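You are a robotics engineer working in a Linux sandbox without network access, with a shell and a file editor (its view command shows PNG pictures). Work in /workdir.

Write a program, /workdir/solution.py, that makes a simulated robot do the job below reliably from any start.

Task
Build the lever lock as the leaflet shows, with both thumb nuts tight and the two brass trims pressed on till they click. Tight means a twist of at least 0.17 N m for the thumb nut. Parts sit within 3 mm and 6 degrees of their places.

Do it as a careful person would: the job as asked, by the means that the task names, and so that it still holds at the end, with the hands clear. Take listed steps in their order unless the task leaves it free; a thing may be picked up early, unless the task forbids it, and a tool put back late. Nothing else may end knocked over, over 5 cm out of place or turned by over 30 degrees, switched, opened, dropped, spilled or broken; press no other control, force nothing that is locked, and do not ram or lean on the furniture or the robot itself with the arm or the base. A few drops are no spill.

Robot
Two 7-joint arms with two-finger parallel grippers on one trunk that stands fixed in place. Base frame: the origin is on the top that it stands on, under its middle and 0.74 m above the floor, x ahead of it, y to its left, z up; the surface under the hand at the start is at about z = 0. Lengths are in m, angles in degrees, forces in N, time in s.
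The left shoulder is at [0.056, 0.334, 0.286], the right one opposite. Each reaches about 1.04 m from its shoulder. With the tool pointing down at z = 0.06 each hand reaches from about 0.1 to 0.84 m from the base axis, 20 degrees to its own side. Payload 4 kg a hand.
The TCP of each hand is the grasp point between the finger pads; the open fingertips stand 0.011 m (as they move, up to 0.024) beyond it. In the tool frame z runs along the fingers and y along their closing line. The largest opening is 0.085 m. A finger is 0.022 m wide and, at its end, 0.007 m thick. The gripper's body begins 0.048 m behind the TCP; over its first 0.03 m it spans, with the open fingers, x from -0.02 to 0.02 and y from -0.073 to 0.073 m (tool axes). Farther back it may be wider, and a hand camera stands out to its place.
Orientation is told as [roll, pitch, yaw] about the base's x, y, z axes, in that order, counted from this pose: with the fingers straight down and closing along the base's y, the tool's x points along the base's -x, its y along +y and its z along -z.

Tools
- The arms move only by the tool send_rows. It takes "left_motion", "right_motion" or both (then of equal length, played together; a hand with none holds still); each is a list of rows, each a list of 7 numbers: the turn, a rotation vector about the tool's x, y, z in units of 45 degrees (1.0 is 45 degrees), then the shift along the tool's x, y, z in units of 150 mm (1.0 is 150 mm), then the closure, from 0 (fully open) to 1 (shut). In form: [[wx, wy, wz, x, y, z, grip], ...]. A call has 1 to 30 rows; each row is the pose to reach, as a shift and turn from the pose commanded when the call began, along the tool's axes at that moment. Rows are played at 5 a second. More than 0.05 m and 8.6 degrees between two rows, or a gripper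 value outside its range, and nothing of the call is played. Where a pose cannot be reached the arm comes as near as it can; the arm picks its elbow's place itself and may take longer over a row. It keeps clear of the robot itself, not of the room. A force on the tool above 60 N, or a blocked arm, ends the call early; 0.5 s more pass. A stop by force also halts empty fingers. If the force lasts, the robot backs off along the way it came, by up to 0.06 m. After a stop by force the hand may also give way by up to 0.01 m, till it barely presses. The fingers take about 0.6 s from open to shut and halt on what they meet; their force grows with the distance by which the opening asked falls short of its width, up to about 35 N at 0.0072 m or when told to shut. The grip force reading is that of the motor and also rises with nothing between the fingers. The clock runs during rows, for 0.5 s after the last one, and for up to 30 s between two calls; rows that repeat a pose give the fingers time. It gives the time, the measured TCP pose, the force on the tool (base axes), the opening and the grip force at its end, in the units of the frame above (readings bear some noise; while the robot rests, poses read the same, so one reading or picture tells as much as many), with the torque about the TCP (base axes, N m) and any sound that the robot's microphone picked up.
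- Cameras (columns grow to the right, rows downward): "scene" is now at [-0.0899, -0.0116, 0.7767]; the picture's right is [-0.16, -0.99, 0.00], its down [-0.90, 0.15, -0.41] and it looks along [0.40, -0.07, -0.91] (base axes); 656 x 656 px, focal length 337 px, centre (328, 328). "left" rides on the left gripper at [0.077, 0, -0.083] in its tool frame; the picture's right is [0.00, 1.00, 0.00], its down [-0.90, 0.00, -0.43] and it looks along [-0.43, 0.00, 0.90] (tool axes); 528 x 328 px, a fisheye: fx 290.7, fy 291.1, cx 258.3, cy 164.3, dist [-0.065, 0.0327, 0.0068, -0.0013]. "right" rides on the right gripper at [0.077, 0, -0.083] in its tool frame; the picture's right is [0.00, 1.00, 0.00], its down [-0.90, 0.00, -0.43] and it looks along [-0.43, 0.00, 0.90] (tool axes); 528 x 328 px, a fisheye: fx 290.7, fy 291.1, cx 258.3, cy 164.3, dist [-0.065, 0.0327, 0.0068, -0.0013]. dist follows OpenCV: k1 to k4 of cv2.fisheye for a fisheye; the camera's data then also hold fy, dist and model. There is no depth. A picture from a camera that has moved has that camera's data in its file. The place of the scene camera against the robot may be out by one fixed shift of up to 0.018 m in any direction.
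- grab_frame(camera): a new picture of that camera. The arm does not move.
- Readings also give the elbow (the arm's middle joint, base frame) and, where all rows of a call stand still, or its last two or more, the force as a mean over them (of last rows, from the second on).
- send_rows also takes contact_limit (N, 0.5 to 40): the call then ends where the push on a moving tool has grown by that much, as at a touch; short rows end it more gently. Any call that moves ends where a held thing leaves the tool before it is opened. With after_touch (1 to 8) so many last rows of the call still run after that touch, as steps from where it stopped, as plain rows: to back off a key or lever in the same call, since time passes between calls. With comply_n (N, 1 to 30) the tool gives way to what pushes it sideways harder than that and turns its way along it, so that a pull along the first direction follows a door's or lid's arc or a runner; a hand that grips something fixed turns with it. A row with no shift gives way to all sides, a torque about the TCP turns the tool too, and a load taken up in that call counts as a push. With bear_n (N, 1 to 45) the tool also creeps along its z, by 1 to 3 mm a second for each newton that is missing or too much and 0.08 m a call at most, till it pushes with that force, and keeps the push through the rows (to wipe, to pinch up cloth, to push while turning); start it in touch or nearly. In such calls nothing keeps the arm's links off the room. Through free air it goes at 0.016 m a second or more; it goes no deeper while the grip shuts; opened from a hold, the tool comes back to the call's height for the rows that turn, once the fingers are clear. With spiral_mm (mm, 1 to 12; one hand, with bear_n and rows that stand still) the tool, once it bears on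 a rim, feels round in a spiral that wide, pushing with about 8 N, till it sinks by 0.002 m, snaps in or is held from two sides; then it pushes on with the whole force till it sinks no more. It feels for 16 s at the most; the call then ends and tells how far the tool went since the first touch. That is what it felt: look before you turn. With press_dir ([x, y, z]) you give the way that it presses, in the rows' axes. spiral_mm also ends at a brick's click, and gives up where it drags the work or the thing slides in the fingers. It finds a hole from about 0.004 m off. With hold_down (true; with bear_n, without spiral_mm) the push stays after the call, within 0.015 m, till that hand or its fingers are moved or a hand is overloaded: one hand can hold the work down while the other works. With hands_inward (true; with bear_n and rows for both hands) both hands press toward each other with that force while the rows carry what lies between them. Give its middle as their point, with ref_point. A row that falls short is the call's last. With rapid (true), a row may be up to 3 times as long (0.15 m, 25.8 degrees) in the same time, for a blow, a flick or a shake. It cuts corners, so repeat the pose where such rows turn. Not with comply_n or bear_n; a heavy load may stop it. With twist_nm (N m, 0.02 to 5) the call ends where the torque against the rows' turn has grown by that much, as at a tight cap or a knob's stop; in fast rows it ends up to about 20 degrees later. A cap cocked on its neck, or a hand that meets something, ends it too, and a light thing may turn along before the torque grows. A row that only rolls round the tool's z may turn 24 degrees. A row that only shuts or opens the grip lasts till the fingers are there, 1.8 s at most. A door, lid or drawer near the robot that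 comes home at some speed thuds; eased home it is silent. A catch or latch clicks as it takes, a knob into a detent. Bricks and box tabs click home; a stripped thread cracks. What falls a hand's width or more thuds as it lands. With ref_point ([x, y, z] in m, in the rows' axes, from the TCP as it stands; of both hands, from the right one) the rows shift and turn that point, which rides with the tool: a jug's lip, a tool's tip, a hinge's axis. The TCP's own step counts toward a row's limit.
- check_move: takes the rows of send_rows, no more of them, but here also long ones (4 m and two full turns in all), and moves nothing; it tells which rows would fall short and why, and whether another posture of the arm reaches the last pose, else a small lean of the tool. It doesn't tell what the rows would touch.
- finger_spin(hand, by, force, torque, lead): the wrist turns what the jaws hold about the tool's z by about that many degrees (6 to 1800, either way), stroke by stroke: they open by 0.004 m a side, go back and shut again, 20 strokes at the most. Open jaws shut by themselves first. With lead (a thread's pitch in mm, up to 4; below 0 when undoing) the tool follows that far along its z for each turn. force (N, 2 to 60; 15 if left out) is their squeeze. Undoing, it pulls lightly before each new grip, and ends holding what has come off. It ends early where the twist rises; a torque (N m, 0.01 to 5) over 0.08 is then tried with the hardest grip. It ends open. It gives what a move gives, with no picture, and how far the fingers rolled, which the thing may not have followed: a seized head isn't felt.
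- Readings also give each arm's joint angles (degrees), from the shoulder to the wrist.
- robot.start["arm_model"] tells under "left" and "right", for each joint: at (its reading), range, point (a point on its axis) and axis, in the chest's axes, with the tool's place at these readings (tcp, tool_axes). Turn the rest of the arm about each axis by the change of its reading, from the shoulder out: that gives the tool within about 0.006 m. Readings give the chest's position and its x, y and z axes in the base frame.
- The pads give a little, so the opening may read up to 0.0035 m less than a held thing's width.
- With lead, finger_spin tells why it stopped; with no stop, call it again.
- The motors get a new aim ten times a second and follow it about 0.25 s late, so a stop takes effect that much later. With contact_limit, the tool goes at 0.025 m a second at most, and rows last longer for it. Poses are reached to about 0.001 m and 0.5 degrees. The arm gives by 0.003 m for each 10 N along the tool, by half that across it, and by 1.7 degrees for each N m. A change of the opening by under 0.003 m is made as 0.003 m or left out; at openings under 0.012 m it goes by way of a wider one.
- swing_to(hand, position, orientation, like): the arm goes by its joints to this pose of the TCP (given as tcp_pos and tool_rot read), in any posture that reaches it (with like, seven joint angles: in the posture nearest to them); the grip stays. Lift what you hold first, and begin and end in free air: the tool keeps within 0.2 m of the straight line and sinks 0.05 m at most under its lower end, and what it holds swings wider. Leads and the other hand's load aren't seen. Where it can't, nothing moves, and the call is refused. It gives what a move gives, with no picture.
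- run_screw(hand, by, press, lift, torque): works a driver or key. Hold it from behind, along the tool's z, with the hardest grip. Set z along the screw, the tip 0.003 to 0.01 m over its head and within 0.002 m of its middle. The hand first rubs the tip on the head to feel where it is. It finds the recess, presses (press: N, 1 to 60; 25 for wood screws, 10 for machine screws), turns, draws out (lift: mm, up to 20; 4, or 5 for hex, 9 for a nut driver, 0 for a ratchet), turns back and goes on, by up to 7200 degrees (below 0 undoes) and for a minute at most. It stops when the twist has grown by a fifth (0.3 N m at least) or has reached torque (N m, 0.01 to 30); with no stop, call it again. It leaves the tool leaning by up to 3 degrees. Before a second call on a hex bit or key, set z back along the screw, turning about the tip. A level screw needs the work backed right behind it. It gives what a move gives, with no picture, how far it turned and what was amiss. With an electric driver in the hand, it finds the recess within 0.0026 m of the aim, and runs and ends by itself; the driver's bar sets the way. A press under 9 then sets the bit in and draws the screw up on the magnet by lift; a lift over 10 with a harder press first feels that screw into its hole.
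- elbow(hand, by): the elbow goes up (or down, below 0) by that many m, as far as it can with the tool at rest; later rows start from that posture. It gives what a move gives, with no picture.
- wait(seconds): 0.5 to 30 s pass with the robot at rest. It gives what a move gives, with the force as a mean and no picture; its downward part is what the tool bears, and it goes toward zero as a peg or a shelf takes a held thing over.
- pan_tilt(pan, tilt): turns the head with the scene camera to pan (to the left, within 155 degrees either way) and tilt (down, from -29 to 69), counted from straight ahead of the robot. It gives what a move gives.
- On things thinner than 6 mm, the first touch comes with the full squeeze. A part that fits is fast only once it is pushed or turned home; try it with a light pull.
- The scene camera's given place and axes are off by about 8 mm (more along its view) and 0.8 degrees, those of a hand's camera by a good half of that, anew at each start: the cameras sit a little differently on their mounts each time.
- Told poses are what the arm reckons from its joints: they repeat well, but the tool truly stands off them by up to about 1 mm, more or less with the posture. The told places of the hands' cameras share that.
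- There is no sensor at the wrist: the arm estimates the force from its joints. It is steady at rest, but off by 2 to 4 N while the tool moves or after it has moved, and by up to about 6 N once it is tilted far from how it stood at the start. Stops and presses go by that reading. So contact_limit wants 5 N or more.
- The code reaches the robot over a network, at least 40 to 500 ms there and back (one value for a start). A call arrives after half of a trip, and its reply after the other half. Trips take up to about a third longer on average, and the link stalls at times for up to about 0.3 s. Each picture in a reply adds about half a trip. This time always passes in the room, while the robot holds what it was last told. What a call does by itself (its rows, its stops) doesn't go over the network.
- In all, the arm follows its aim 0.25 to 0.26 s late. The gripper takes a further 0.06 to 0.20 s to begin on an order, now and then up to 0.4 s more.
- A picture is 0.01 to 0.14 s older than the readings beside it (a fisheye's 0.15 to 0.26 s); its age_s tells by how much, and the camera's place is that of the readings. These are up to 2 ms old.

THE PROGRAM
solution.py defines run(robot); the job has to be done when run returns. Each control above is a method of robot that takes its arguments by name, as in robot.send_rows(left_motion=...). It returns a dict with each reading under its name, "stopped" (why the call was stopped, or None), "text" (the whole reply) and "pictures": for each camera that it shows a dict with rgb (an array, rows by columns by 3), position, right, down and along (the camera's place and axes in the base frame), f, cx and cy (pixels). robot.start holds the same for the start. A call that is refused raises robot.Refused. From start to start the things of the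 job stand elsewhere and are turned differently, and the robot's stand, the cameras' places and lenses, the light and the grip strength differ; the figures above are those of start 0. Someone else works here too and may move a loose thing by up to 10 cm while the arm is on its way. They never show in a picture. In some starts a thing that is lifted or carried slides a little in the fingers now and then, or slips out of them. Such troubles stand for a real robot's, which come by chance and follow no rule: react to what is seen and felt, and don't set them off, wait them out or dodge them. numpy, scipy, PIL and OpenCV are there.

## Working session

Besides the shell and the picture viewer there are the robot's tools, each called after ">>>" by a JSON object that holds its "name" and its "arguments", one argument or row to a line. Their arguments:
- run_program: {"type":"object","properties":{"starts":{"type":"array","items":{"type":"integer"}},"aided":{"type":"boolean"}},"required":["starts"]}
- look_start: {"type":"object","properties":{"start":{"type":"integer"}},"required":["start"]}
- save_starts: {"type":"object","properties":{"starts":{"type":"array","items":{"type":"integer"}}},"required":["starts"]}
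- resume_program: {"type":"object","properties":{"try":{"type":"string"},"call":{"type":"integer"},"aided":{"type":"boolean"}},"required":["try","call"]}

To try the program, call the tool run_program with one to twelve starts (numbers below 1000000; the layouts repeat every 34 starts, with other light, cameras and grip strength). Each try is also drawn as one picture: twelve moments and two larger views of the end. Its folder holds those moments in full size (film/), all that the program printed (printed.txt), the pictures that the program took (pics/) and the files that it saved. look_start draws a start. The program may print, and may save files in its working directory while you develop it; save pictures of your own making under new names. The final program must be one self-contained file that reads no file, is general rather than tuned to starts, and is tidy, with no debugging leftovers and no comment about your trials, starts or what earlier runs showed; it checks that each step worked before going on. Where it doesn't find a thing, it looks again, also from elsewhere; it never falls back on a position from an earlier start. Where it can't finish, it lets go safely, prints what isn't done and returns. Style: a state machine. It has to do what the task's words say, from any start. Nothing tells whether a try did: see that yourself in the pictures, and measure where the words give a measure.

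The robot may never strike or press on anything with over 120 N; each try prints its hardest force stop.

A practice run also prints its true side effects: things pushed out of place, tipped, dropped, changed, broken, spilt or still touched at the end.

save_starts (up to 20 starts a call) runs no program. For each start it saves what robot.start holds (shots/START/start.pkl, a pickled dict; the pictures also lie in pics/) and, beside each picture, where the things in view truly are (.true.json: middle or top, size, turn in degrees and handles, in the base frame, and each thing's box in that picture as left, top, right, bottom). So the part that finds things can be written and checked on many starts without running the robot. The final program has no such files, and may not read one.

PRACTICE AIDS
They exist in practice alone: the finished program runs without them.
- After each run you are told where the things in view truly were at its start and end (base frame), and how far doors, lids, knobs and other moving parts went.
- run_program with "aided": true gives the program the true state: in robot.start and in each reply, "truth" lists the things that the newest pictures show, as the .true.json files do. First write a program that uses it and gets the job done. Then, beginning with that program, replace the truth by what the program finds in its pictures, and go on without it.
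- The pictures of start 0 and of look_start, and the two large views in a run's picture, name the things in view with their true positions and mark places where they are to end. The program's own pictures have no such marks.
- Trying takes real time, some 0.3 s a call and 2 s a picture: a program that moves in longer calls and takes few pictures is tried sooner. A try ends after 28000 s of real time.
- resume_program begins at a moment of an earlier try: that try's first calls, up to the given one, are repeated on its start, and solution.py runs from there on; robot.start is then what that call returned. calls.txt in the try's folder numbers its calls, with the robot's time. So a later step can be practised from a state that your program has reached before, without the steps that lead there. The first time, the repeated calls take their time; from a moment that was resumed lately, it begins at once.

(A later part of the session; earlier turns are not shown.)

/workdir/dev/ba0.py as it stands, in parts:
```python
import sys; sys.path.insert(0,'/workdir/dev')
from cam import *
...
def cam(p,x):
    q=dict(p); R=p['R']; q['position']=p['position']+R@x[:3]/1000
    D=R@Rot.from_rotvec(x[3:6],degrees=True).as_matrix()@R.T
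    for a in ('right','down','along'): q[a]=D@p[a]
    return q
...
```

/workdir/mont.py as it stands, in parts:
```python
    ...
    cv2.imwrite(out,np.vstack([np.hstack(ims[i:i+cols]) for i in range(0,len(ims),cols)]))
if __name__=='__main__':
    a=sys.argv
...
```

```bash
cd /workdir; mkdir -p src; cat > src/10_geometry.py <<'EOF'
import cv2
import numpy as np
from scipy.spatial.transform import Rotation

# ----------------------------------------------------------------------------------------------
# Poses (4 x 4 matrices; lengths in mm, angles in degrees)
# ----------------------------------------------------------------------------------------------

UP = np.array([0.0, 0.0, 1.0])


def shift(x=0.0, y=0.0, z=0.0):
    pose = np.eye(4)
    pose[:3, 3] = x, y, z
    return pose


def turn(x=0.0, y=0.0, z=0.0):
    """The pose that turns by this rotation vector."""
    pose = np.eye(4)
    pose[:3, :3] = cv2.Rodrigues(np.radians(np.array([x, y, z], float)))[0]
    return pose


def planar(x, y, z=0.0, yaw=0.0):
    return shift(x, y, z) @ turn(z=yaw)


def nudge(step):
    """The pose of six numbers: a shift, then a rotation vector."""
    return shift(*step[:3]) @ turn(*step[3:])


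def inverse(pose):
    back = np.eye(4)
    back[:3, :3] = pose[:3, :3].T
    back[:3, 3] = -pose[:3, :3].T @ pose[:3, 3]
    return back


def apply(pose, points):
    return np.asarray(points, float) @ pose[:3, :3].T + pose[:3, 3]


def rotation_vector(pose):
    return Rotation.from_matrix(pose[:3, :3]).as_rotvec(degrees=True)


def yaw_of(pose):
    return float(np.degrees(np.arctan2(pose[1, 0] - pose[0, 1], pose[0, 0] + pose[1, 1])))


def tilt_of(pose):
    return float(np.degrees(np.arccos(np.clip(pose[2, 2], -1, 1))))


def wrap(angle, period=360.0):
    return (angle + period / 2) % period - period / 2


def length(vectors):
    return np.linalg.norm(vectors, axis=-1)


def unit(vectors):
    return vectors / (length(vectors)[..., None] + 1e-12)


# ----------------------------------------------------------------------------------------------
# Solids: their edges for fitting to pictures, their volume for hiding and for collisions
# ----------------------------------------------------------------------------------------------

def arc(x, y, radius, start=0.0, end=360.0, radius_y=None):
    whole = end - start == 360
    count = max(3, int(abs(end - start) / 10) + (0 if whole else 1))
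    angles = np.radians(np.linspace(start, end, count, endpoint=not whole))
    return np.c_[x + radius * np.cos(angles), y + (radius_y or radius) * np.sin(angles)]


def rectangle(x0, x1, y0, y1):
    return np.array([[x0, y0], [x1, y0], [x1, y1], [x0, y1]], float)


def prism(outline, z0, z1, hole=False):
    """A solid is a stack of anticlockwise outlines, and whether it is cut away."""
    outline = np.asarray(outline, float)
    return [np.c_[outline, np.full(len(outline), z)] for z in (z0, z1)], hole


def block(x0, x1, y0, y1, z0, z1, hole=False):
    return prism(rectangle(x0, x1, y0, y1), z0, z1, hole)


def lathe(x, y, profile, hole=False):
    return [np.c_[arc(x, y, radius), np.full(36, z)] for radius, z in profile], hole


def disc(x, y, radius, z0, z1, hole=False):
    return lathe(x, y, [(radius, z0), (radius, z1)], hole)


class Shape:
    CELL = 0.5

    def __init__(self, *solids, spacing=1.2):
        self.solids = solids
        parts = [self._edges(rings, hole, spacing) for rings, hole in solids]
        self.points, self.tangents, self.faces = (np.concatenate(a) for a in zip(*parts))
        self.crease = np.sum(self.faces[:, 0] * self.faces[:, 1], 1) < 0.8
        self.low, self.high = self.points.min(0), self.points.max(0)
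        self._grid = None

    @staticmethod
    def _edges(rings, hole, spacing):
        """Points along all edges, with the edge's direction and its two faces' normals."""
        rings = np.array(rings)
        ahead = np.roll(rings, -1, 1)
        sides = unit(np.cross(ahead[1:] - rings[:-1], rings[1:] - ahead[:-1]))
        sides *= -1 if hole else 1
        caps = np.broadcast_to(UP, (1, *rings.shape[1:]))
        bands = np.concatenate([-caps, sides, caps])
        start = np.concatenate([rings, rings[:-1]]).reshape(-1, 3)
        end = np.concatenate([ahead, rings[1:]]).reshape(-1, 3)
        faces = np.stack([np.concatenate([bands[:-1], sides]).reshape(-1, 3),
                          np.concatenate([bands[1:], np.roll(sides, 1, 1)]).reshape(-1, 3)], 1)
        counts = np.maximum(1, np.round(length(end - start) / spacing + 0.013)).astype(int)
        edge = np.repeat(np.arange(len(counts)), counts)
        share = (np.arange(len(edge)) - (np.cumsum(counts) - counts)[edge] + 0.5) / counts[edge]
        return start[edge] + (end - start)[edge] * share[:, None], unit(end - start)[edge], faces[edge]

    @property
    def grid(self):
        """Occupied cells, indexed z, y, x, with a free border."""
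        if self._grid is None:
            size = np.ceil((self.high - self.low) / self.CELL).astype(int) + 5
            grid = np.zeros(size[::-1], np.uint8)
            for rings, hole in self.solids:
                heights = [ring[0, 2] for ring in rings]
                for layer in range(size[2]):
                    z = self.low[2] + (layer - 2) * self.CELL
                    if heights[0] <= z <= heights[-1]:
                        at = np.interp(z, heights, np.arange(len(rings)))
                        k = min(int(at), len(rings) - 2)
                        ring = rings[k] + (rings[k + 1] - rings[k]) * (at - k)
                        cells = ((ring[:, :2] - self.low[:2]) / self.CELL + 2) * 16
                        cv2.fillPoly(grid[layer], [np.round(cells).astype(np.int32)], int(not hole), shift=4)
            cross = cv2.getStructuringElement(cv2.MORPH_CROSS, (3, 3))
            self._grid = np.array([cv2.erode(layer, cross) for layer in grid], bool)
        return self._grid

    def contains(self, points):
        grid = self.grid
        cells = ((points - self.low) / self.CELL + 2.5).astype(int)
        cells = np.clip(cells, 0, np.array(grid.shape[::-1]) - 1)
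        return grid[cells[..., 2], cells[..., 1], cells[..., 0]]

    def hides(self, points, eye):
        """Which points (own axes) this shape hides from the eye."""
        way = unit(eye - points)
        with np.errstate(divide="ignore", invalid="ignore"):
            a, b = (self.low - points) / way, (self.high - points) / way
        near = np.maximum(np.nanmax(np.minimum(a, b), 1), 0.9)
        far = np.minimum(np.nanmin(np.maximum(a, b), 1), length(eye - points))
        hidden = np.zeros(len(points), bool)
        hit = np.flatnonzero(near < far)
        if len(hit):
            steps = near[hit, None] + (far - near)[hit, None] * np.linspace(0, 1, 32) ** 1.5
            hidden[hit] = self.contains(points[hit, None] + way[hit, None] * steps[..., None]).any(1)
        return hidden

    def visible(self, eye):
        """Indices of the edge points that show from the eye, and which of them are outlines."""
        facing = np.einsum("nkj,nj->nk", self.faces, eye - self.points) > 0
        outline = facing[:, 0] != facing[:, 1]
        index = np.flatnonzero(outline | (self.crease & facing[:, 0]))
        index = index[~self.hides(self.points[index], eye)]
        return index, outline[index]
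EOF
cat > dev/tools.py <<'EOF'
import sys, os, glob, pickle, time
sys.path.insert(0,'/workdir/dev')
for _f in sorted(glob.glob('/workdir/src/[1-8]*.py')):
    exec(compile(open(_f).read(),_f,'exec'))
np.set_printoptions(precision=2,suppress=True,linewidth=200)
def load(f,usecam=True):
    p=pickle.load(open(f,'rb'))
    T=np.eye(4); T[:3,:3]=p['R']; T[:3,3]=p['tcp']*1000
    pic=Picture(p,p['hand'],T,p['width']*1000); pic.name=os.path.basename(f)[:-4]
    return pic
def overlay(pic,items,s=4,pad=25,box=None,rot=True,others=()):
    """items: (shape,pose) list -> BGR crop with the model edges drawn"""
    uvs=[]
    for sh,T in items:
        idx,_=pic.visible(sh,T,[o for o in list(items)+list(others) if o[0] is not sh])
        uvs.append(pic.project(apply(T,sh.points[idx])))
    if box is None:
        a=np.concatenate(uvs); c=(a.min(0)+a.max(0))/2 if len(a) else np.array([260,160])
        if np.ndim(pad): h=np.array(pad)
        else: h=(a.max(0)-a.min(0))/2+pad
        box=[*np.round(c-h).astype(int),*(np.round(c-h).astype(int)+np.round(2*h).astype(int))]
    M=np.array([[s,0,-box[0]*s+(s-1)/2],[0,s,-box[1]*s+(s-1)/2]],float)
    im=cv2.warpAffine(np.ascontiguousarray(pic.rgb[:,:,::-1]),M,(int((box[2]-box[0])*s),int((box[3]-box[1])*s)),flags=cv2.INTER_CUBIC)
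    for k,uv in enumerate(uvs):
        for q in uv@M[:,:2].T+M[:,2]:
            cv2.circle(im,tuple(np.round(q*16).astype(int)),10,[(0,255,0),(255,0,255),(0,0,255),(255,255,0)][k%4],-1,cv2.LINE_AA,4)
    if rot: im=cv2.rotate(im,cv2.ROTATE_180)
    cv2.putText(im,getattr(pic,'name',''),(3,14),0,0.5,(0,255,255),1)
    return im
def tile(ims,out,cols=3):
    h=max(i.shape[0] for i in ims); w=max(i.shape[1] for i in ims)
    ims=[cv2.copyMakeBorder(i,0,h-i.shape[0],0,w-i.shape[1],0) for i in ims]
    while len(ims)%cols: ims.append(ims[0]*0)
    cv2.imwrite(out,np.vstack([np.hstack(ims[i:i+cols]) for i in range(0,len(ims),cols)]))
def rectify(pic,T,x0,x1,y0,y1,res=0.1,grid=5):
    u,v=np.meshgrid(np.arange(x0,x1,res),np.arange(y1,y0,-res))
    m=pic.project(apply(T,np.stack([u,v,0*u],-1))).astype(np.float32)
    im=cv2.remap(np.ascontiguousarray(pic.rgb[:,:,::-1]),m[...,0],m[...,1],cv2.INTER_CUBIC)
    if grid:
        for x in range(int(np.ceil(x0/grid)*grid),int(x1)+1,grid):
            for y in range(int(np.ceil(y0/grid)*grid),int(y1)+1,grid):
                cv2.circle(im,(round((x-x0)/res),round((y1-y)/res)),3 if x==0 and y==0 else 1,(0,0,255) if x%10==0 and y%10==0 else (0,255,0),-1)
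            if x%10==0: cv2.putText(im,str(x),(round((x-x0)/res)-8,im.shape[0]-3),0,0.4,(255,255,0),1)
        for y in range(int(np.ceil(y0/10)*10),int(y1)+1,10): cv2.putText(im,str(y),(1,round((y1-y)/res)+4),0,0.4,(255,255,0),1)
    cv2.putText(im,getattr(pic,'name',''),(30,14),0,0.5,(0,255,255),1)
    return im
EOF
cat > src/30_pictures.py <<'EOF'


# ----------------------------------------------------------------------------------------------
# Pictures, and fitting shapes to their edges
# ----------------------------------------------------------------------------------------------

class Picture:
    """One frame with its camera; `pose` is the camera's place as far as it is known."""

    def __init__(self, data, camera, tool=None, opening=85.0):
        self.camera, self.tool, self.opening = camera, tool, opening
        self.rgb = np.asarray(data["rgb"])
        self.image = self.rgb.astype(np.float32)
        self.focal = np.array([data["f"], data.get("fy", data["f"])], float)
        self.centre = np.array([data["cx"], data["cy"]], float)
        self.fisheye = np.array(data["dist"], float) if data.get("model") == "fisheye" else None
        axes = np.array([data["right"], data["down"], data["along"]], float).T
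        self.told = shift(*np.array(data["position"], float) * 1000)
        self.told[:3, :3] = Rotation.from_matrix(axes).as_matrix()
        self.pose = self.told.copy()

    @property
    def eye(self):
        return self.pose[:3, 3]

    def _bend(self, angle):
        k, square = self.fisheye, angle * angle
        return 1 + square * (k[0] + square * (k[1] + square * (k[2] + square * k[3])))

    def pixels(self, local):
        """Pixels of points given in the camera's axes."""
        if self.fisheye is None:
            return local[..., :2] / np.maximum(local[..., 2:], 1e-3) * self.focal + self.centre
        off = length(local[..., :2]) + 1e-9
        angle = np.minimum(np.arctan2(off, local[..., 2]), 1.5)
        return local[..., :2] * (angle * self._bend(angle) / off)[..., None] * self.focal + self.centre

    def project(self, points):
        return self.pixels(apply(inverse(self.pose), points))

    def inside(self, pixels, border=2):
        size = np.array(self.rgb.shape[1::-1])
        return np.all((pixels >= border) & (pixels <= size - 1 - border), -1)

    def sample(self, pixels):
        flat = pixels.reshape(-1, pixels.shape[-2], 2).astype(np.float32)
        colours = cv2.remap(self.image, flat, None, cv2.INTER_LINEAR, borderMode=cv2.BORDER_REPLICATE)
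        return colours.reshape(*pixels.shape[:-1], 3)

    def visible(self, shape, pose, others=()):
        """Indices of the shape's edge points in plain sight, and which of them are outlines."""
        index, outline = shape.visible(apply(inverse(pose), self.eye))
        points = apply(pose, shape.points[index])
        shown = self.inside(self.project(points), 3)
        for other, place in others:
            back = inverse(place)
            shown[shown] = ~other.hides(apply(back, points[shown]), apply(back, self.eye))
        return index[shown], outline[shown]

    def normals(self, points, tangents):
        pixels = self.project(points)
        along = unit(self.project(points + 0.1 * tangents) - pixels)
        return pixels, np.c_[along[:, 1], -along[:, 0]]

    def edges_near(self, pixels, normals, reach):
        """For each pixel, the signed distance to the likeliest edge across it, and its strength."""
        half = int(2 * (2 * reach + 1.5))
        steps = np.arange(-half, half + 1) / 2
        line = pixels[:, None] + normals[:, None] * steps[:, None]
        side = np.c_[-normals[:, 1], normals[:, 0]][:, None]
        colours = (self.sample(line) + self.sample(line + side) + self.sample(line - side)) / 3
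        slope = colours[:, 2:] - colours[:, :-2] + 0.5 * np.pad(colours[:, 4:] - colours[:, :-4], ((0, 0), (1, 1), (0, 0)))
        strength = length(slope) / 2 * np.sqrt(128 / (colours[:, 1:-1].max(2) + 30))
        before, here, after = strength[:, :-2], strength[:, 1:-1], strength[:, 2:]
        steps = steps[2:-2]
        worth = np.where((here >= before) & (here > after), here, 0) * np.exp(-0.5 * (steps / reach) ** 2)
        pick = np.arange(len(pixels)), worth.argmax(1)
        a, b, c = before[pick], here[pick], after[pick]
        offset = steps[pick[1]] + 0.25 * (a - c) / np.minimum(a - 2 * b + c, -1e-6)
        return offset, np.where(worth[pick] > 0, b, 0)
EOF
cat > dev/ba1.py <<'EOF'
exec(open('/workdir/dev/tools.py').read())
from scipy.optimize import least_squares
def joint_fit(pics,build,par,T0,free_pose=(0,1,2,3,4,5),fixed=(),reaches=(3,2,1.2,1,0.8,0.8),percam=True,prior_cam=None,others=lambda pic:[],verbose=True,lens=False,per=(1e3,1e3)):
    """optimise shape parameters, and either the object pose or a pose per picture"""
    names=[k for k in par if k not in fixed]; par=dict(par)
    Ts=[T0.copy() for p in pics] if not isinstance(T0,list) else [t.copy() for t in T0]
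    nf=len(free_pose); npz=len(pics) if percam else 1
    for reach in reaches:
        sh=build(par); dP=[]
        for k in names:
            q=dict(par); q[k]+=1e-4; s2=build(q)
            dP.append((s2.points-sh.points)/1e-4 if len(s2.points)==len(sh.points) else sh.points*0)
        n=len(names)+nf*npz+(5 if lens else 0); H=np.zeros((n,n)); g=np.zeros(n); rs=[]
        for i,pic in enumerate(pics):
            T=Ts[i]; idx,out=pic.visible(sh,T,others(pic))
            if len(idx)<5: continue
            P=sh.points[idx]; px,nr=pic.normals(apply(T,P),sh.tangents[idx]@T[:3,:3].T)
            off,st=pic.edges_near(px,nr,reach)
            w=np.clip(st/15,0,1)**2/(1+(off/(0.4*reach))**2)**2
            J=np.zeros((len(P),n))
            for j,d in enumerate(dP): J[:,j]=np.sum((pic.project(apply(T,P+1e-3*d[idx]))-px)*nr,1)/1e-3
            for j,a in enumerate(free_pose):
                J[:,len(names)+(i*nf if percam else 0)+j]=np.sum((pic.project(apply(T@nudge(np.eye(6)[a]*1e-3),P))-px)*nr,1)/1e-3
            if lens:
                d=(px-pic.centre)/pic.focal; r2=np.sum(d*d,1)
                J[:,-5]=np.sum(d*nr,1); J[:,-4]=nr[:,0]; J[:,-3]=nr[:,1]; J[:,-2]=np.sum(d*nr,1)*r2*290; J[:,-1]=d[:,1]*nr[:,1]
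            H+=J.T@(J*w[:,None]); g+=J.T@(w*off); rs.append((off,w))
        x=np.linalg.solve(H+np.eye(n)*0.3,g)
        for j,k in enumerate(names): par[k]+=x[j]
        for i in range(len(pics)):
            s=np.zeros(6); o=len(names)+(i*nf if percam else 0); s[list(free_pose)]=x[o:o+nf]; Ts[i]=Ts[i]@nudge(s)
            if lens:
                p=pics[i]; p.focal=p.focal+x[-5]+[0,x[-1]]; p.centre=p.centre+x[-4:-2]; p.fisheye=p.fisheye+[x[-2],0,0,0]
    off,w=np.concatenate(rs,1)
    if verbose:
        sd=np.sqrt(np.diag(np.linalg.inv(H+np.eye(n)*1e-3)))*0.5
        print('rms %.3f meanw %.2f'%(np.sqrt(np.sum(w*off**2)/w.sum()),w.mean()),' '.join(f'{k}={par[k]:.2f}'+('?' if sd[j]>0.15 else '') for j,k in enumerate(names)))
    return par,Ts
def finger_block(pic):
    w=pic.opening/2; tip=11+np.sqrt(57.5**2-(w-5.7)**2)-44
    key=round(w)
    if key not in _fb: _fb[key]=Shape(block(-13,13,w-2,w+14,tip-40,tip+2),block(-13,13,-w-14,-w+2,tip-40,tip+2),block(-22,22,-80,-20,-70,tip-30),block(-22,22,20,80,-70,tip-30),spacing=5)
    return [(_fb[key],pic.pose@inverse(MOUNT0))]
_fb={}
MOUNT0=np.eye(4); MOUNT0[:3,:3]=np.array([[0,1,0],[-.9026,0,-.4305],[-.4305,0,.9026]]).T; MOUNT0[:3,3]=[77,0,-83]
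def case_shape(p):
    g=lambda k:p[k]
    F,W=p['F'],p['W']; a,b,t=p['a'],p['b'],p['t']
    S=[prism(np.r_[arc(p['bx']-3,p['by']-3,3,0,90),arc(3-p['bx'],p['by']-3,3,90,180),arc(3-p['bx'],3-p['by'],3,180,270),arc(p['bx']-3,3-p['by'],3,270,360)],p['z0'],p['B']),
       block(-a,a,-b,b,p['B'],F),
       prism([(-a,-b),(a,-b),(a,p['g5']),(a-t,p['g5']),(a-t,t-b),(t-a,t-b),(t-a,p['g1']),(-a,p['g1'])],F,W),
       prism([(a,p['g4']),(a,b),(-a,b),(-a,p['g6']),(t-a,p['g6']),(t-a,b-t),(a-t,b-t),(a-t,p['g4'])],F,W),
       block(-a,t-a,p['g2'],p['g3'],F,W)]
    for k in ('f','r'):
        S+=[disc(p[k+'x'],p[k+'y'],p[k+'o'],F,p[k+'z']),disc(p[k+'x'],p[k+'y'],p[k+'i'],F,p[k+'z'],True)]
    S+=[lathe(p['px'],p['py'],[(p['pr'],F),(p['pr'],p['pz']-1.5),(p['pr']-1,p['pz'])])]
    for k in ('s1','s2'): S+=[lathe(p[k+'x'],p[k+'y'],[(p['sr'],F),(p['sr'],p['sz']-1.5),(p['sr']-1,p['sz'])])]
    for k in ('p1','p2'): S+=[lathe(p[k+'x'],p[k+'y'],[(p['qr'],F),(p['qr'],p['qz']-1.5),(p['qr']-1,p['qz'])])]
    for k in ('k1','k2','k3','lo','ab'): S+=[block(p[k+'a'],p[k+'b'],p[k+'c'],p[k+'d'],F,p[k+'z'])]
    for x in ('qa','qb'):
        for y in ('qc','qd'): S+=[block(p[x]-p['qw'],p[x]+p['qw'],p[y]-p['qv'],p[y]+p['qv'],F,p['qh'])]
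    for sx in (-1,1):
        for sy in (-1,1): S+=[disc(sx*p['cx'],sy*p['cy'],p['cr'],p['B'],p['cz'])]
    for k in 'AB': S+=[disc(p[k+'x'],p[k+'y'],p['cr'],F,p['Az'])]
    S+=[block(p['rx']-p['tw'],p['rx']+p['tw'],p['ry']-p['ri'],p['ty'],F,p['rz'])]
    return Shape(*S,spacing=1.5)
CP=dict(F=21,W=46,a=80,b=60,t=3,bx=83,by=74,z0=0,B=17,g5=-38.5,g4=-26.5,g1=-23.3,g2=6.3,g3=23.5,g6=46,fx=28,fy=-8,fo=15,fi=12,fz=24,rx=-22,ry=-34.3,ro=12,ri=9,rz=24,px=-8,py=-8,pr=3.5,pz=45,
 s1x=-56,s1y=-40,s2x=60,s2y=12,sr=3,sz=59,p1x=14.3,p1y=6.4,p2x=26.2,p2y=11.6,qr=2,qz=32.5,k1a=-35.5,k1b=-25.5,k1c=39.5,k1d=44.5,k1z=30.5,k2a=-35.5,k2b=-25.5,k2c=24.5,k2d=29.5,k2z=30.5,k3a=15,k3b=21,k3c=39.5,k3d=44.5,k3z=30.5,
 loa=31,lob=33,loc=29,lod=40,loz=25,aba=67,abb=77,abc=26,abd=42,abz=35,qa=37.5,qb=62.5,qc=26,qd=43,qw=2,qv=1.5,qh=27.7,cx=76.5,cy=67.6,cr=3,cz=18.7,Ax=30,Ay=-44.3,Bx=-66,By=16,Az=22.5,tw=1.5,ty=-39)
if __name__=='__main__':
    pics=[load(f) for f in sorted(glob.glob('/workdir/runs/005_start0/case_r*.pkl'))]
    for p in pics:
        tool=p.told@inverse(MOUNT0); p.pose=tool@shift(-3.3,0.16,6.5)@shift(77,0,-83)@turn(-.29,.32,-.31)@shift(-77,0,83)@MOUNT0
    T=planar(294.5,-110.5,0,-90.1)
    par,Ts=joint_fit(pics,case_shape,CP,T,fixed=list(CP),reaches=(4,3,2),others=finger_block)
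    par,Ts=joint_fit(pics,case_shape,CP,Ts,fixed=['a','W','fx','fy'],reaches=(3,2,2,1.5,1.2,1,0.8,0.8),others=finger_block)
    sh=case_shape(par)
    pickle.dump((par,Ts),open('/workdir/dev/case0.pkl','wb'))
    tile([overlay(pics[i],[(sh,Ts[i])],3,box=[20,0,510,328],others=finger_block(pics[i])) for i in (0,14)],'/workdir/v/a.png',1)
EOF
time python3 dev/ba1.py
```

```text
rms 0.472 meanw 0.42 
rms 0.174 meanw 0.44 F=21.56 b=60.00 t=3.73 bx=82.68 by=74.06 z0=-0.76 B=16.99 g5=-37.95 g4=-26.07 g1=-22.81 g2=7.04 g3=24.23 g6=46.08 fo=14.51 fi=11.46 fz=24.79 rx=-22.07 ry=-33.94 ro=12.26 ri=9.32 rz=24.25 px=-8.03 py=-7.87 pr=3.43 pz=46.14 s1x=-56.16 s1y=-40.03 s2x=60.14 s2y=12.17 sr=3.03 sz=59.49 p1x=14.38 p1y=6.84 p2x=26.10 p2y=12.10 qr=1.98 qz=32.91 k1a=-35.83 k1b=-26.27 k1c=39.87 k1d=45.13 k1z=29.69 k2a=-35.83 k2b=-26.27 k2c=25.29 k2d=30.39 k2z=29.72 k3a=15.17 k3b=21.27 k3c=39.97 k3d=45.91 k3z=29.87 loa=30.73 lob=33.50 loc=29.39 lod=40.88 loz=24.77 aba=66.85 abb=76.08 abc=27.26 abd=42.76 abz=34.74 qa=37.54 qb=62.64 qc=26.79 qd=43.60 qw=2.21 qv=1.35 qh=27.23 cx=76.37 cy=67.22 cr=3.34 cz=18.64 Ax=30.11 Ay=-44.15 Bx=-66.24 By=16.07 Az=22.75 tw=1.36 ty=-39.04
real	0m8.213s
user	0m13.502s
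sys	0m0.208s
```

View /workdir/v/a.png

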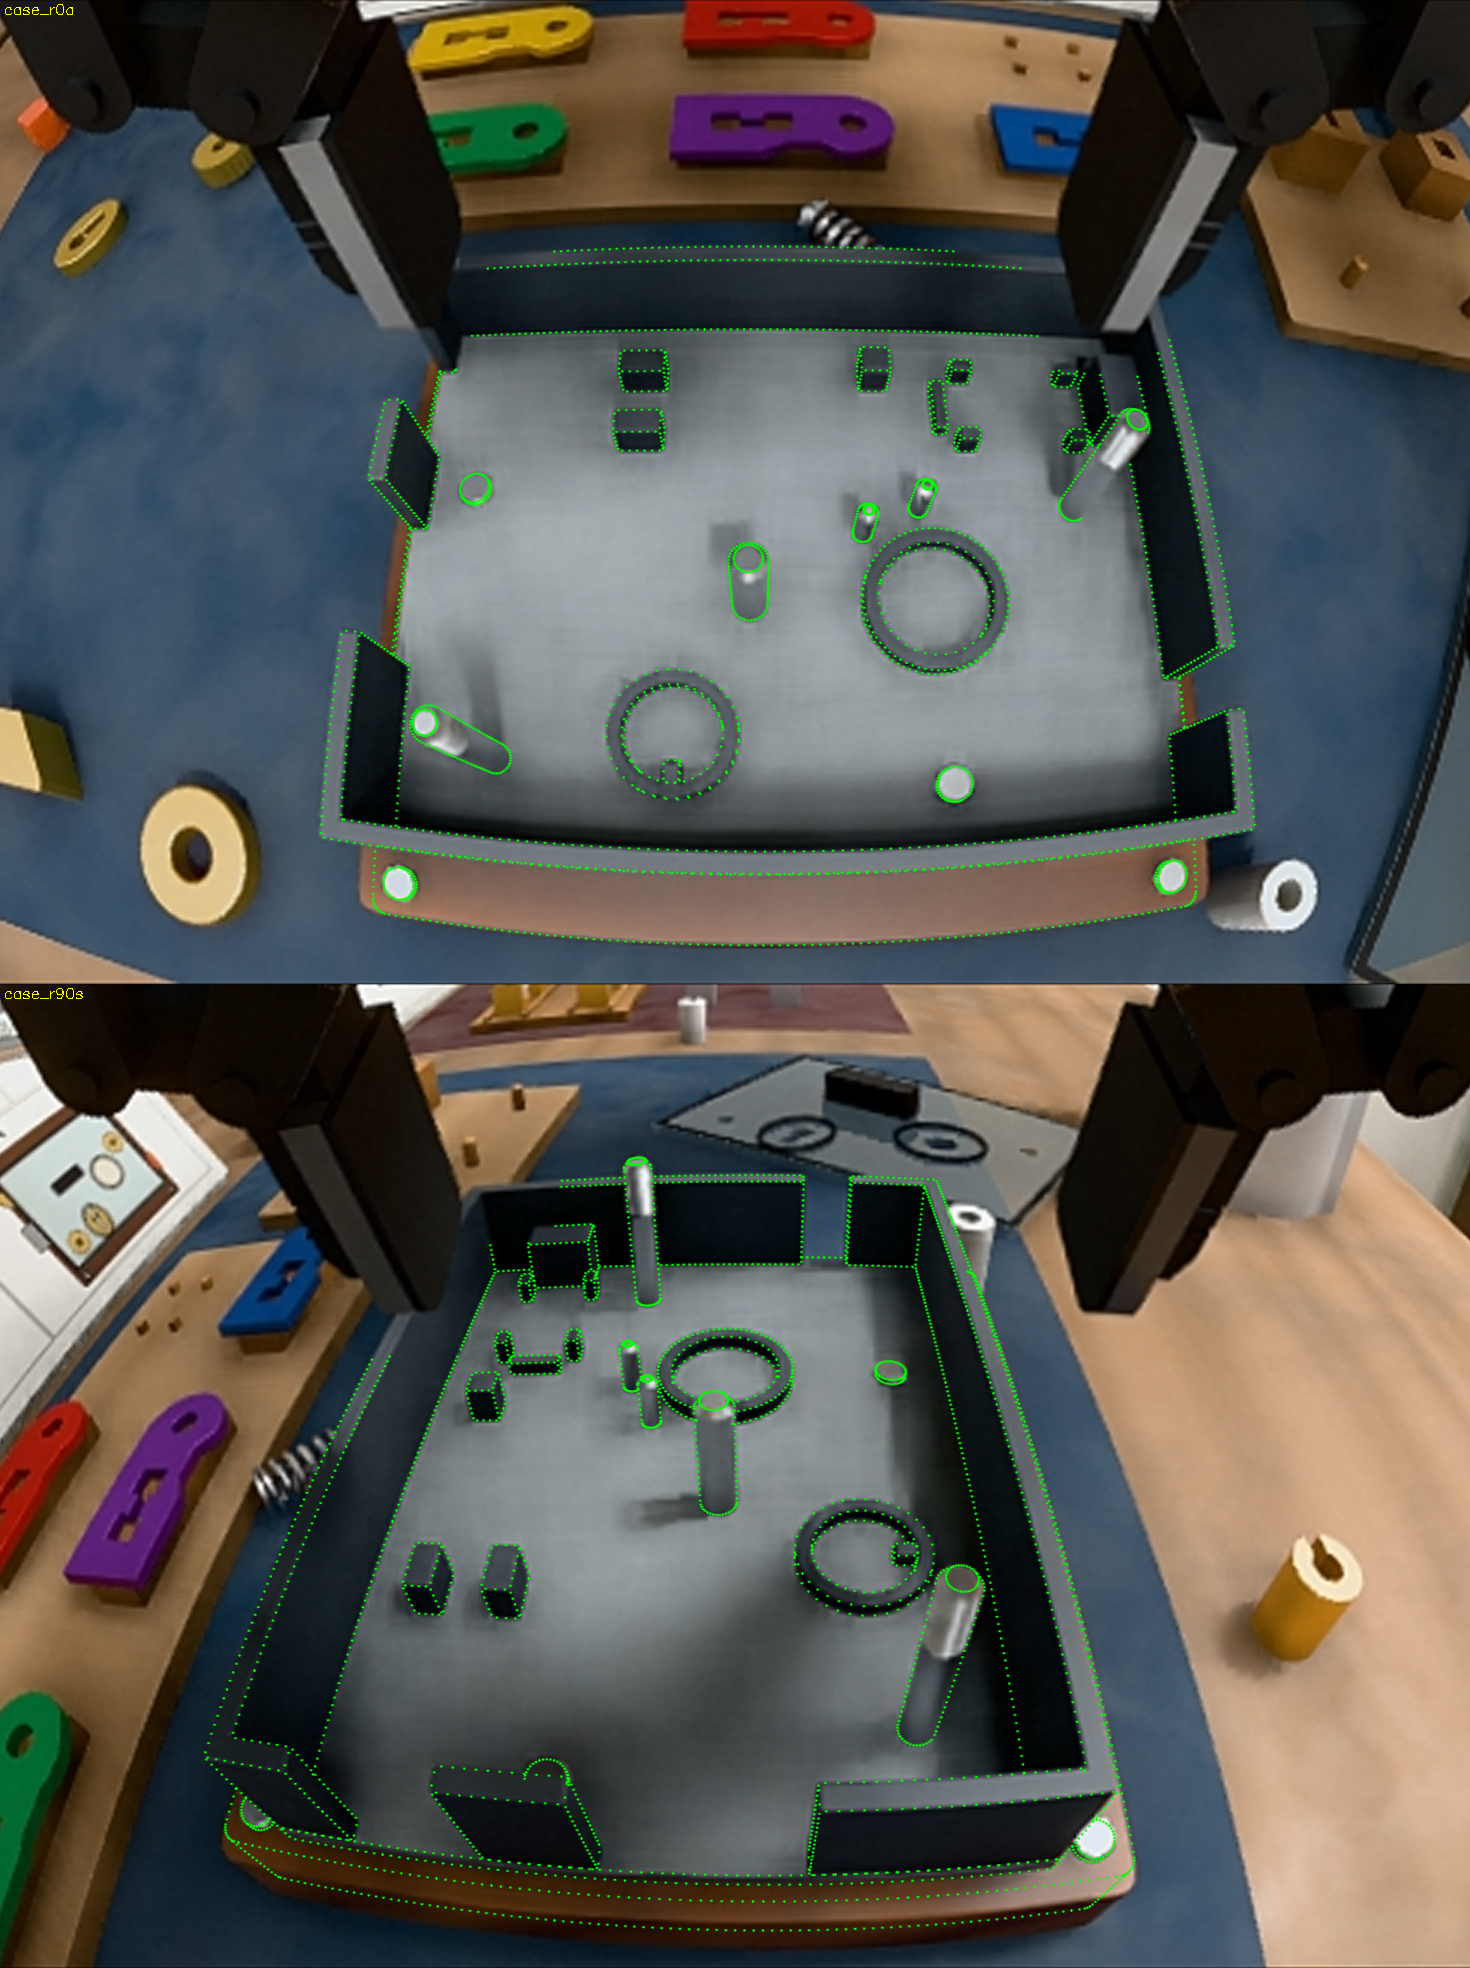

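```bash
cd /workdir; cat > dev/ba2.py <<'EOF'
__name__='x'
exec(open('/workdir/dev/ba1.py').read())
par,Ts=pickle.load(open('/workdir/dev/case0.pkl','rb'))
par['bx']=86
def coarse(pics,sh,T):
    # shared camera mount + case pose by brute force on edge score
    from scipy.optimize import minimize
    vis=[p.visible(sh,T,finger_block(p))[0][::3] for p in pics]
    import itertools
    x=np.zeros(9)
    for sig in (6,3,1.5):
        G=[]
        for p in pics:
            g=np.sqrt(cv2.Sobel(p.image,cv2.CV_32F,1,0)**2+cv2.Sobel(p.image,cv2.CV_32F,0,1)**2).max(2)
            G.append(cv2.GaussianBlur(np.minimum(g,80),(0,0),sig))
        def f(x):
            s=0
            for p,g,i in zip(pics,G,vis):
                p.pose=p.told@nudge([*x[:3],0,0,0])
                uv=p.project(apply(T@planar(x[3],x[4],0,x[5]),sh.points[i])).astype(np.float32)
                s+=cv2.remap(g,uv[None],None,cv2.INTER_LINEAR).mean()
            return -s
        x=minimize(f,x[:6],method='Powell',options=dict(xtol=0.05,ftol=1e-4)).x
    f(x); print('coarse',x)
    return T@planar(x[3],x[4],0,x[5])
out={}
for s,h in [(0,'r'),(0,'l'),(1,'r'),(1,'l')]:
    pics=[load(f) for f in sorted(glob.glob(f'/workdir/runs/005_start{s}/case_{h}*.pkl'))]
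    T=coarse(pics,case_shape(par),planar(294.5,-110.5,0,-90.1))
    q,Ts=joint_fit(pics,case_shape,par,T,fixed=list(par),reaches=(4,3,2,1,1),others=finger_block)
    f0=pics[0].focal.copy(),pics[0].centre.copy(),pics[0].fisheye.copy()
    q,Ts=joint_fit(pics,case_shape,par,Ts,fixed=['a','W','fx','fy'],reaches=(2,1.5,1,0.8,0.8),others=finger_block,lens=True)
    print('lens',f0[0],pics[0].focal-f0[0],pics[0].centre-f0[1],(pics[0].fisheye-f0[2])*100)
    out[s,h]=q
    for p in pics: p.focal,p.centre,p.fisheye=f0
    q,Ts=joint_fit(pics,case_shape,q,Ts,fixed=list(par),reaches=(2,1,.8),others=finger_block)
    for src in ('cam','tcp'):
        A=[p.told@inverse(MOUNT0) if src=='cam' else p.tool for p in pics]
        def res(x):
            r=[]
            for a,p,t in zip(A,pics,Ts):
                C=a@shift(77,0,-83)@nudge(x[:6])@shift(-77,0,83)@MOUNT0
                e=inverse(T@nudge(x[6:12]))@C@inverse(p.pose)@t@shift(0,0,40)
                r+=[*(e[:3,3]-[0,0,40]),*rotation_vector(e)*2]
            return np.array(r+list(x[8:11]*[1,3,3]))
        r=least_squares(res,np.zeros(12)); e=r.fun[:-3].reshape(-1,6)
        print(s,h,src,r.x[:6],(T@nudge(r.x[6:]))[:3,3],r.x[9:],'res',e.std(0)/[1,1,1,2,2,2])
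        if src=='cam': out['cal',s,h]=r.x[:6]
avg={k:np.mean([out[s,h][k] for s in (0,1) for h in 'rl']) for k in par}
print({k:round(float(v),2) for k,v in avg.items()}); out['avg']=avg
pickle.dump(out,open('/workdir/dev/case1.pkl','wb'))
EOF
time python3 dev/ba2.py | cut -c1-1500 | grep -v '^rms.*F='
```

```text
coarse [ 1.17 -0.73  6.56  0.27 -0.72 -0.27]
rms 0.200 meanw 0.51 
lens [290.7 291.1] [-0.    0.04] [ 0.21 -0.62] [-0.58  0.    0.    0.  ]
rms 0.178 meanw 0.43 
0 r cam [-3.13 -0.08  5.72 -0.36  0.44 -0.33] [ 293.84 -110.71    0.26] [ 0.06 -0.05  0.28] res [0.12 0.12 0.15 0.1  0.07 0.04]
0 r tcp [-3.25 -0.11  5.8  -0.35  0.44 -0.28] [ 293.26 -110.52    0.33] [ 0.11 -0.    0.32] res [0.14 0.19 0.24 0.1  0.06 0.04]
coarse [ 2.01  0.21  9.93 -0.21 -0.45  0.31]
rms 0.210 meanw 0.48 
lens [290.7 291.1] [0.25 0.13] [-0.36 -0.54] [-0.48  0.    0.    0.  ]
rms 0.179 meanw 0.42 
0 l cam [-4.89  2.37  8.85  0.02  0.23  0.33] [ 294.03 -110.46   -0.  ] [ 0.01 -0.04 -0.32] res [0.1  0.13 0.12 0.1  0.05 0.03]
0 l tcp [-5.09  2.48  8.97  0.03  0.23  0.52] [ 292.88 -110.27    0.  ] [ 0.05  0.01 -0.4 ] res [0.08 0.07 0.14 0.1  0.04 0.05]
coarse [ 5.98 -1.05 -0.51  0.26 -1.79  0.3 ]
rms 0.206 meanw 0.50 
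lens [290.7 291.1] [0.11 0.09] [ 0.   -0.66] [-0.64  0.    0.    0.  ]
rms 0.183 meanw 0.42 
1 r cam [ 1.22  4.65 -0.13 -0.57 -0.01  0.19] [ 292.71 -110.83    0.28] [ 0.02 -0.04 -0.25] res [0.12 0.15 0.17 0.09 0.03 0.05]
1 r tcp [ 1.06  4.61 -0.17 -0.59  0.02  0.15] [ 292.72 -110.15    0.44] [ 0.05 -0.01 -0.25] res [0.16 0.16 0.16 0.08 0.04 0.06]
coarse [ 2.52  1.28  7.45  0.73 -1.24  0.28]
rms 0.238 meanw 0.39 
lens [290.7 291.1] [0.9  0.83] [0.45 0.5 ] [-0.59  0.    0.    0.  ]
rms 0.190 meanw 0.37 
1 l cam [-4.71  2.39  6.29 -0.16  0.12  0.21] [ 293.35 -111.36   -0.  ] [ 0.01 -0.06 -0.21] res [0.08 0.15 0.22 0.12 0.11 0.05]
1 l tcp [-4.86  2.3   6.4  -0.15  0.15  0.08] [ 293.27 -110.08    0.  ] [ 0.05 -0.03 -0.13] res [0.06 0.14 0.24 0.12 0.11 0.06]
{'F': 21.74, 'W': 46.0, 'a': 80.0, 'b': 59.98, 't': 3.83, 'bx': 85.98, 'by': 74.0, 'z0': -1.36, 'B': 16.95, 'g5': -38.09, 'g4': -26.01, 'g1': -22.88, 'g2': 7.02, 'g3': 24.13, 'g6': 46.05, 'fx': 28.0, 'fy': -8.0, 'fo': 14.49, 'fi': 11.41, 'fz': 24.74, 'rx': -22.03, 'ry': -33.97, 'ro': 12.26, 'ri': 9.33, 'rz': 24.28, 'px': -7.98, 'py': -7.88, 'pr': 3.43, 'pz': 46.22, 's1x': -56.09, 's1y': -40.01, 's2x': 60.1, 's2y': 12.11, 'sr': 3.06, 'sz': 59.55, 'p1x': 14.35, 'p1y': 6.77, 'p2x': 26.05, 'p2y': 12.03, 'qr': 1.99, 'qz': 33.22, 'k1a': -35.8, 'k1b': -26.21, 'k1c': 39.77, 'k1d': 44.98, 'k1z': 29.68, 'k2a': -35.78, 'k2b': -26.21, 'k2c': 25.19, 'k2d': 30.29, 'k2z': 29.64, 'k3a': 15.21, 'k3b': 21.26, 'k3c': 39.86, 'k3d': 45.83, 'k3z': 29.9, 'loa': 30.66, 'lob': 33.41, 'loc': 29.21, 'lod': 40.77, 'loz': 24.92, 'aba': 66.83, 'abb': 76.26, 'abc': 27.22, 'abd': 42.78, 'abz': 34.63, 'qa': 37.51, 'qb': 62.62, 'qc': 26.68, 'qd': 43.47, 'qw': 2.23, 'qv': 1.33, 'qh': 27.25, 'cx': 76.45, 'cy': 67.2, 'cr': 3.36, 'cz': 18.54, 'Ax': 30.05, 'Ay':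 -44.13, 'Bx': -66.2, 'By': 15.89, 'Az': 22.87, 'tw': 1.44, 'ty': -39.06}
real	0m26.027s
user	0m40.980s
sys	0m0.256s
```

```bash
cd /workdir; cat >> dev/tools.py <<'EOF'
def mount(x): return shift(77,0,-83)@nudge(x)@shift(-77,0,83)@MOUNT0
EOF
cat > dev/fing.py <<'EOF'
__name__='x'
exec(open('/workdir/dev/ba1.py').read())
out=pickle.load(open('/workdir/dev/case1.pkl','rb'))
ims=[]
for s,h in [(0,'r'),(1,'l')]:
    pics=[load(f) for f in sorted(glob.glob(f'/workdir/runs/005_start{s}/*_{h}*.pkl'))]
    p=pics[0]; p.rgb=(255*(np.median([q.rgb for q in pics],0)/255)**0.5).astype(np.uint8); p.image=p.rgb.astype(np.float32)
    p.pose=mount(out['cal',s,h]); print(p.opening)
    w=42.6
    sh=Shape(block(-11,11,w,w+7,11-37.5,11),block(-11,11,-w-7,-w,11-37.5,11),spacing=1.5)
    ims+=[overlay(p,[(sh,np.eye(4))],5,box=[10,190,190,328]),overlay(p,[(sh,np.eye(4))],5,box=[330,190,510,328])][::-1]
tile(ims,'/workdir/v/a.png',2)
EOF
python3 dev/fing.py
```

```text
85.2
85.3
```

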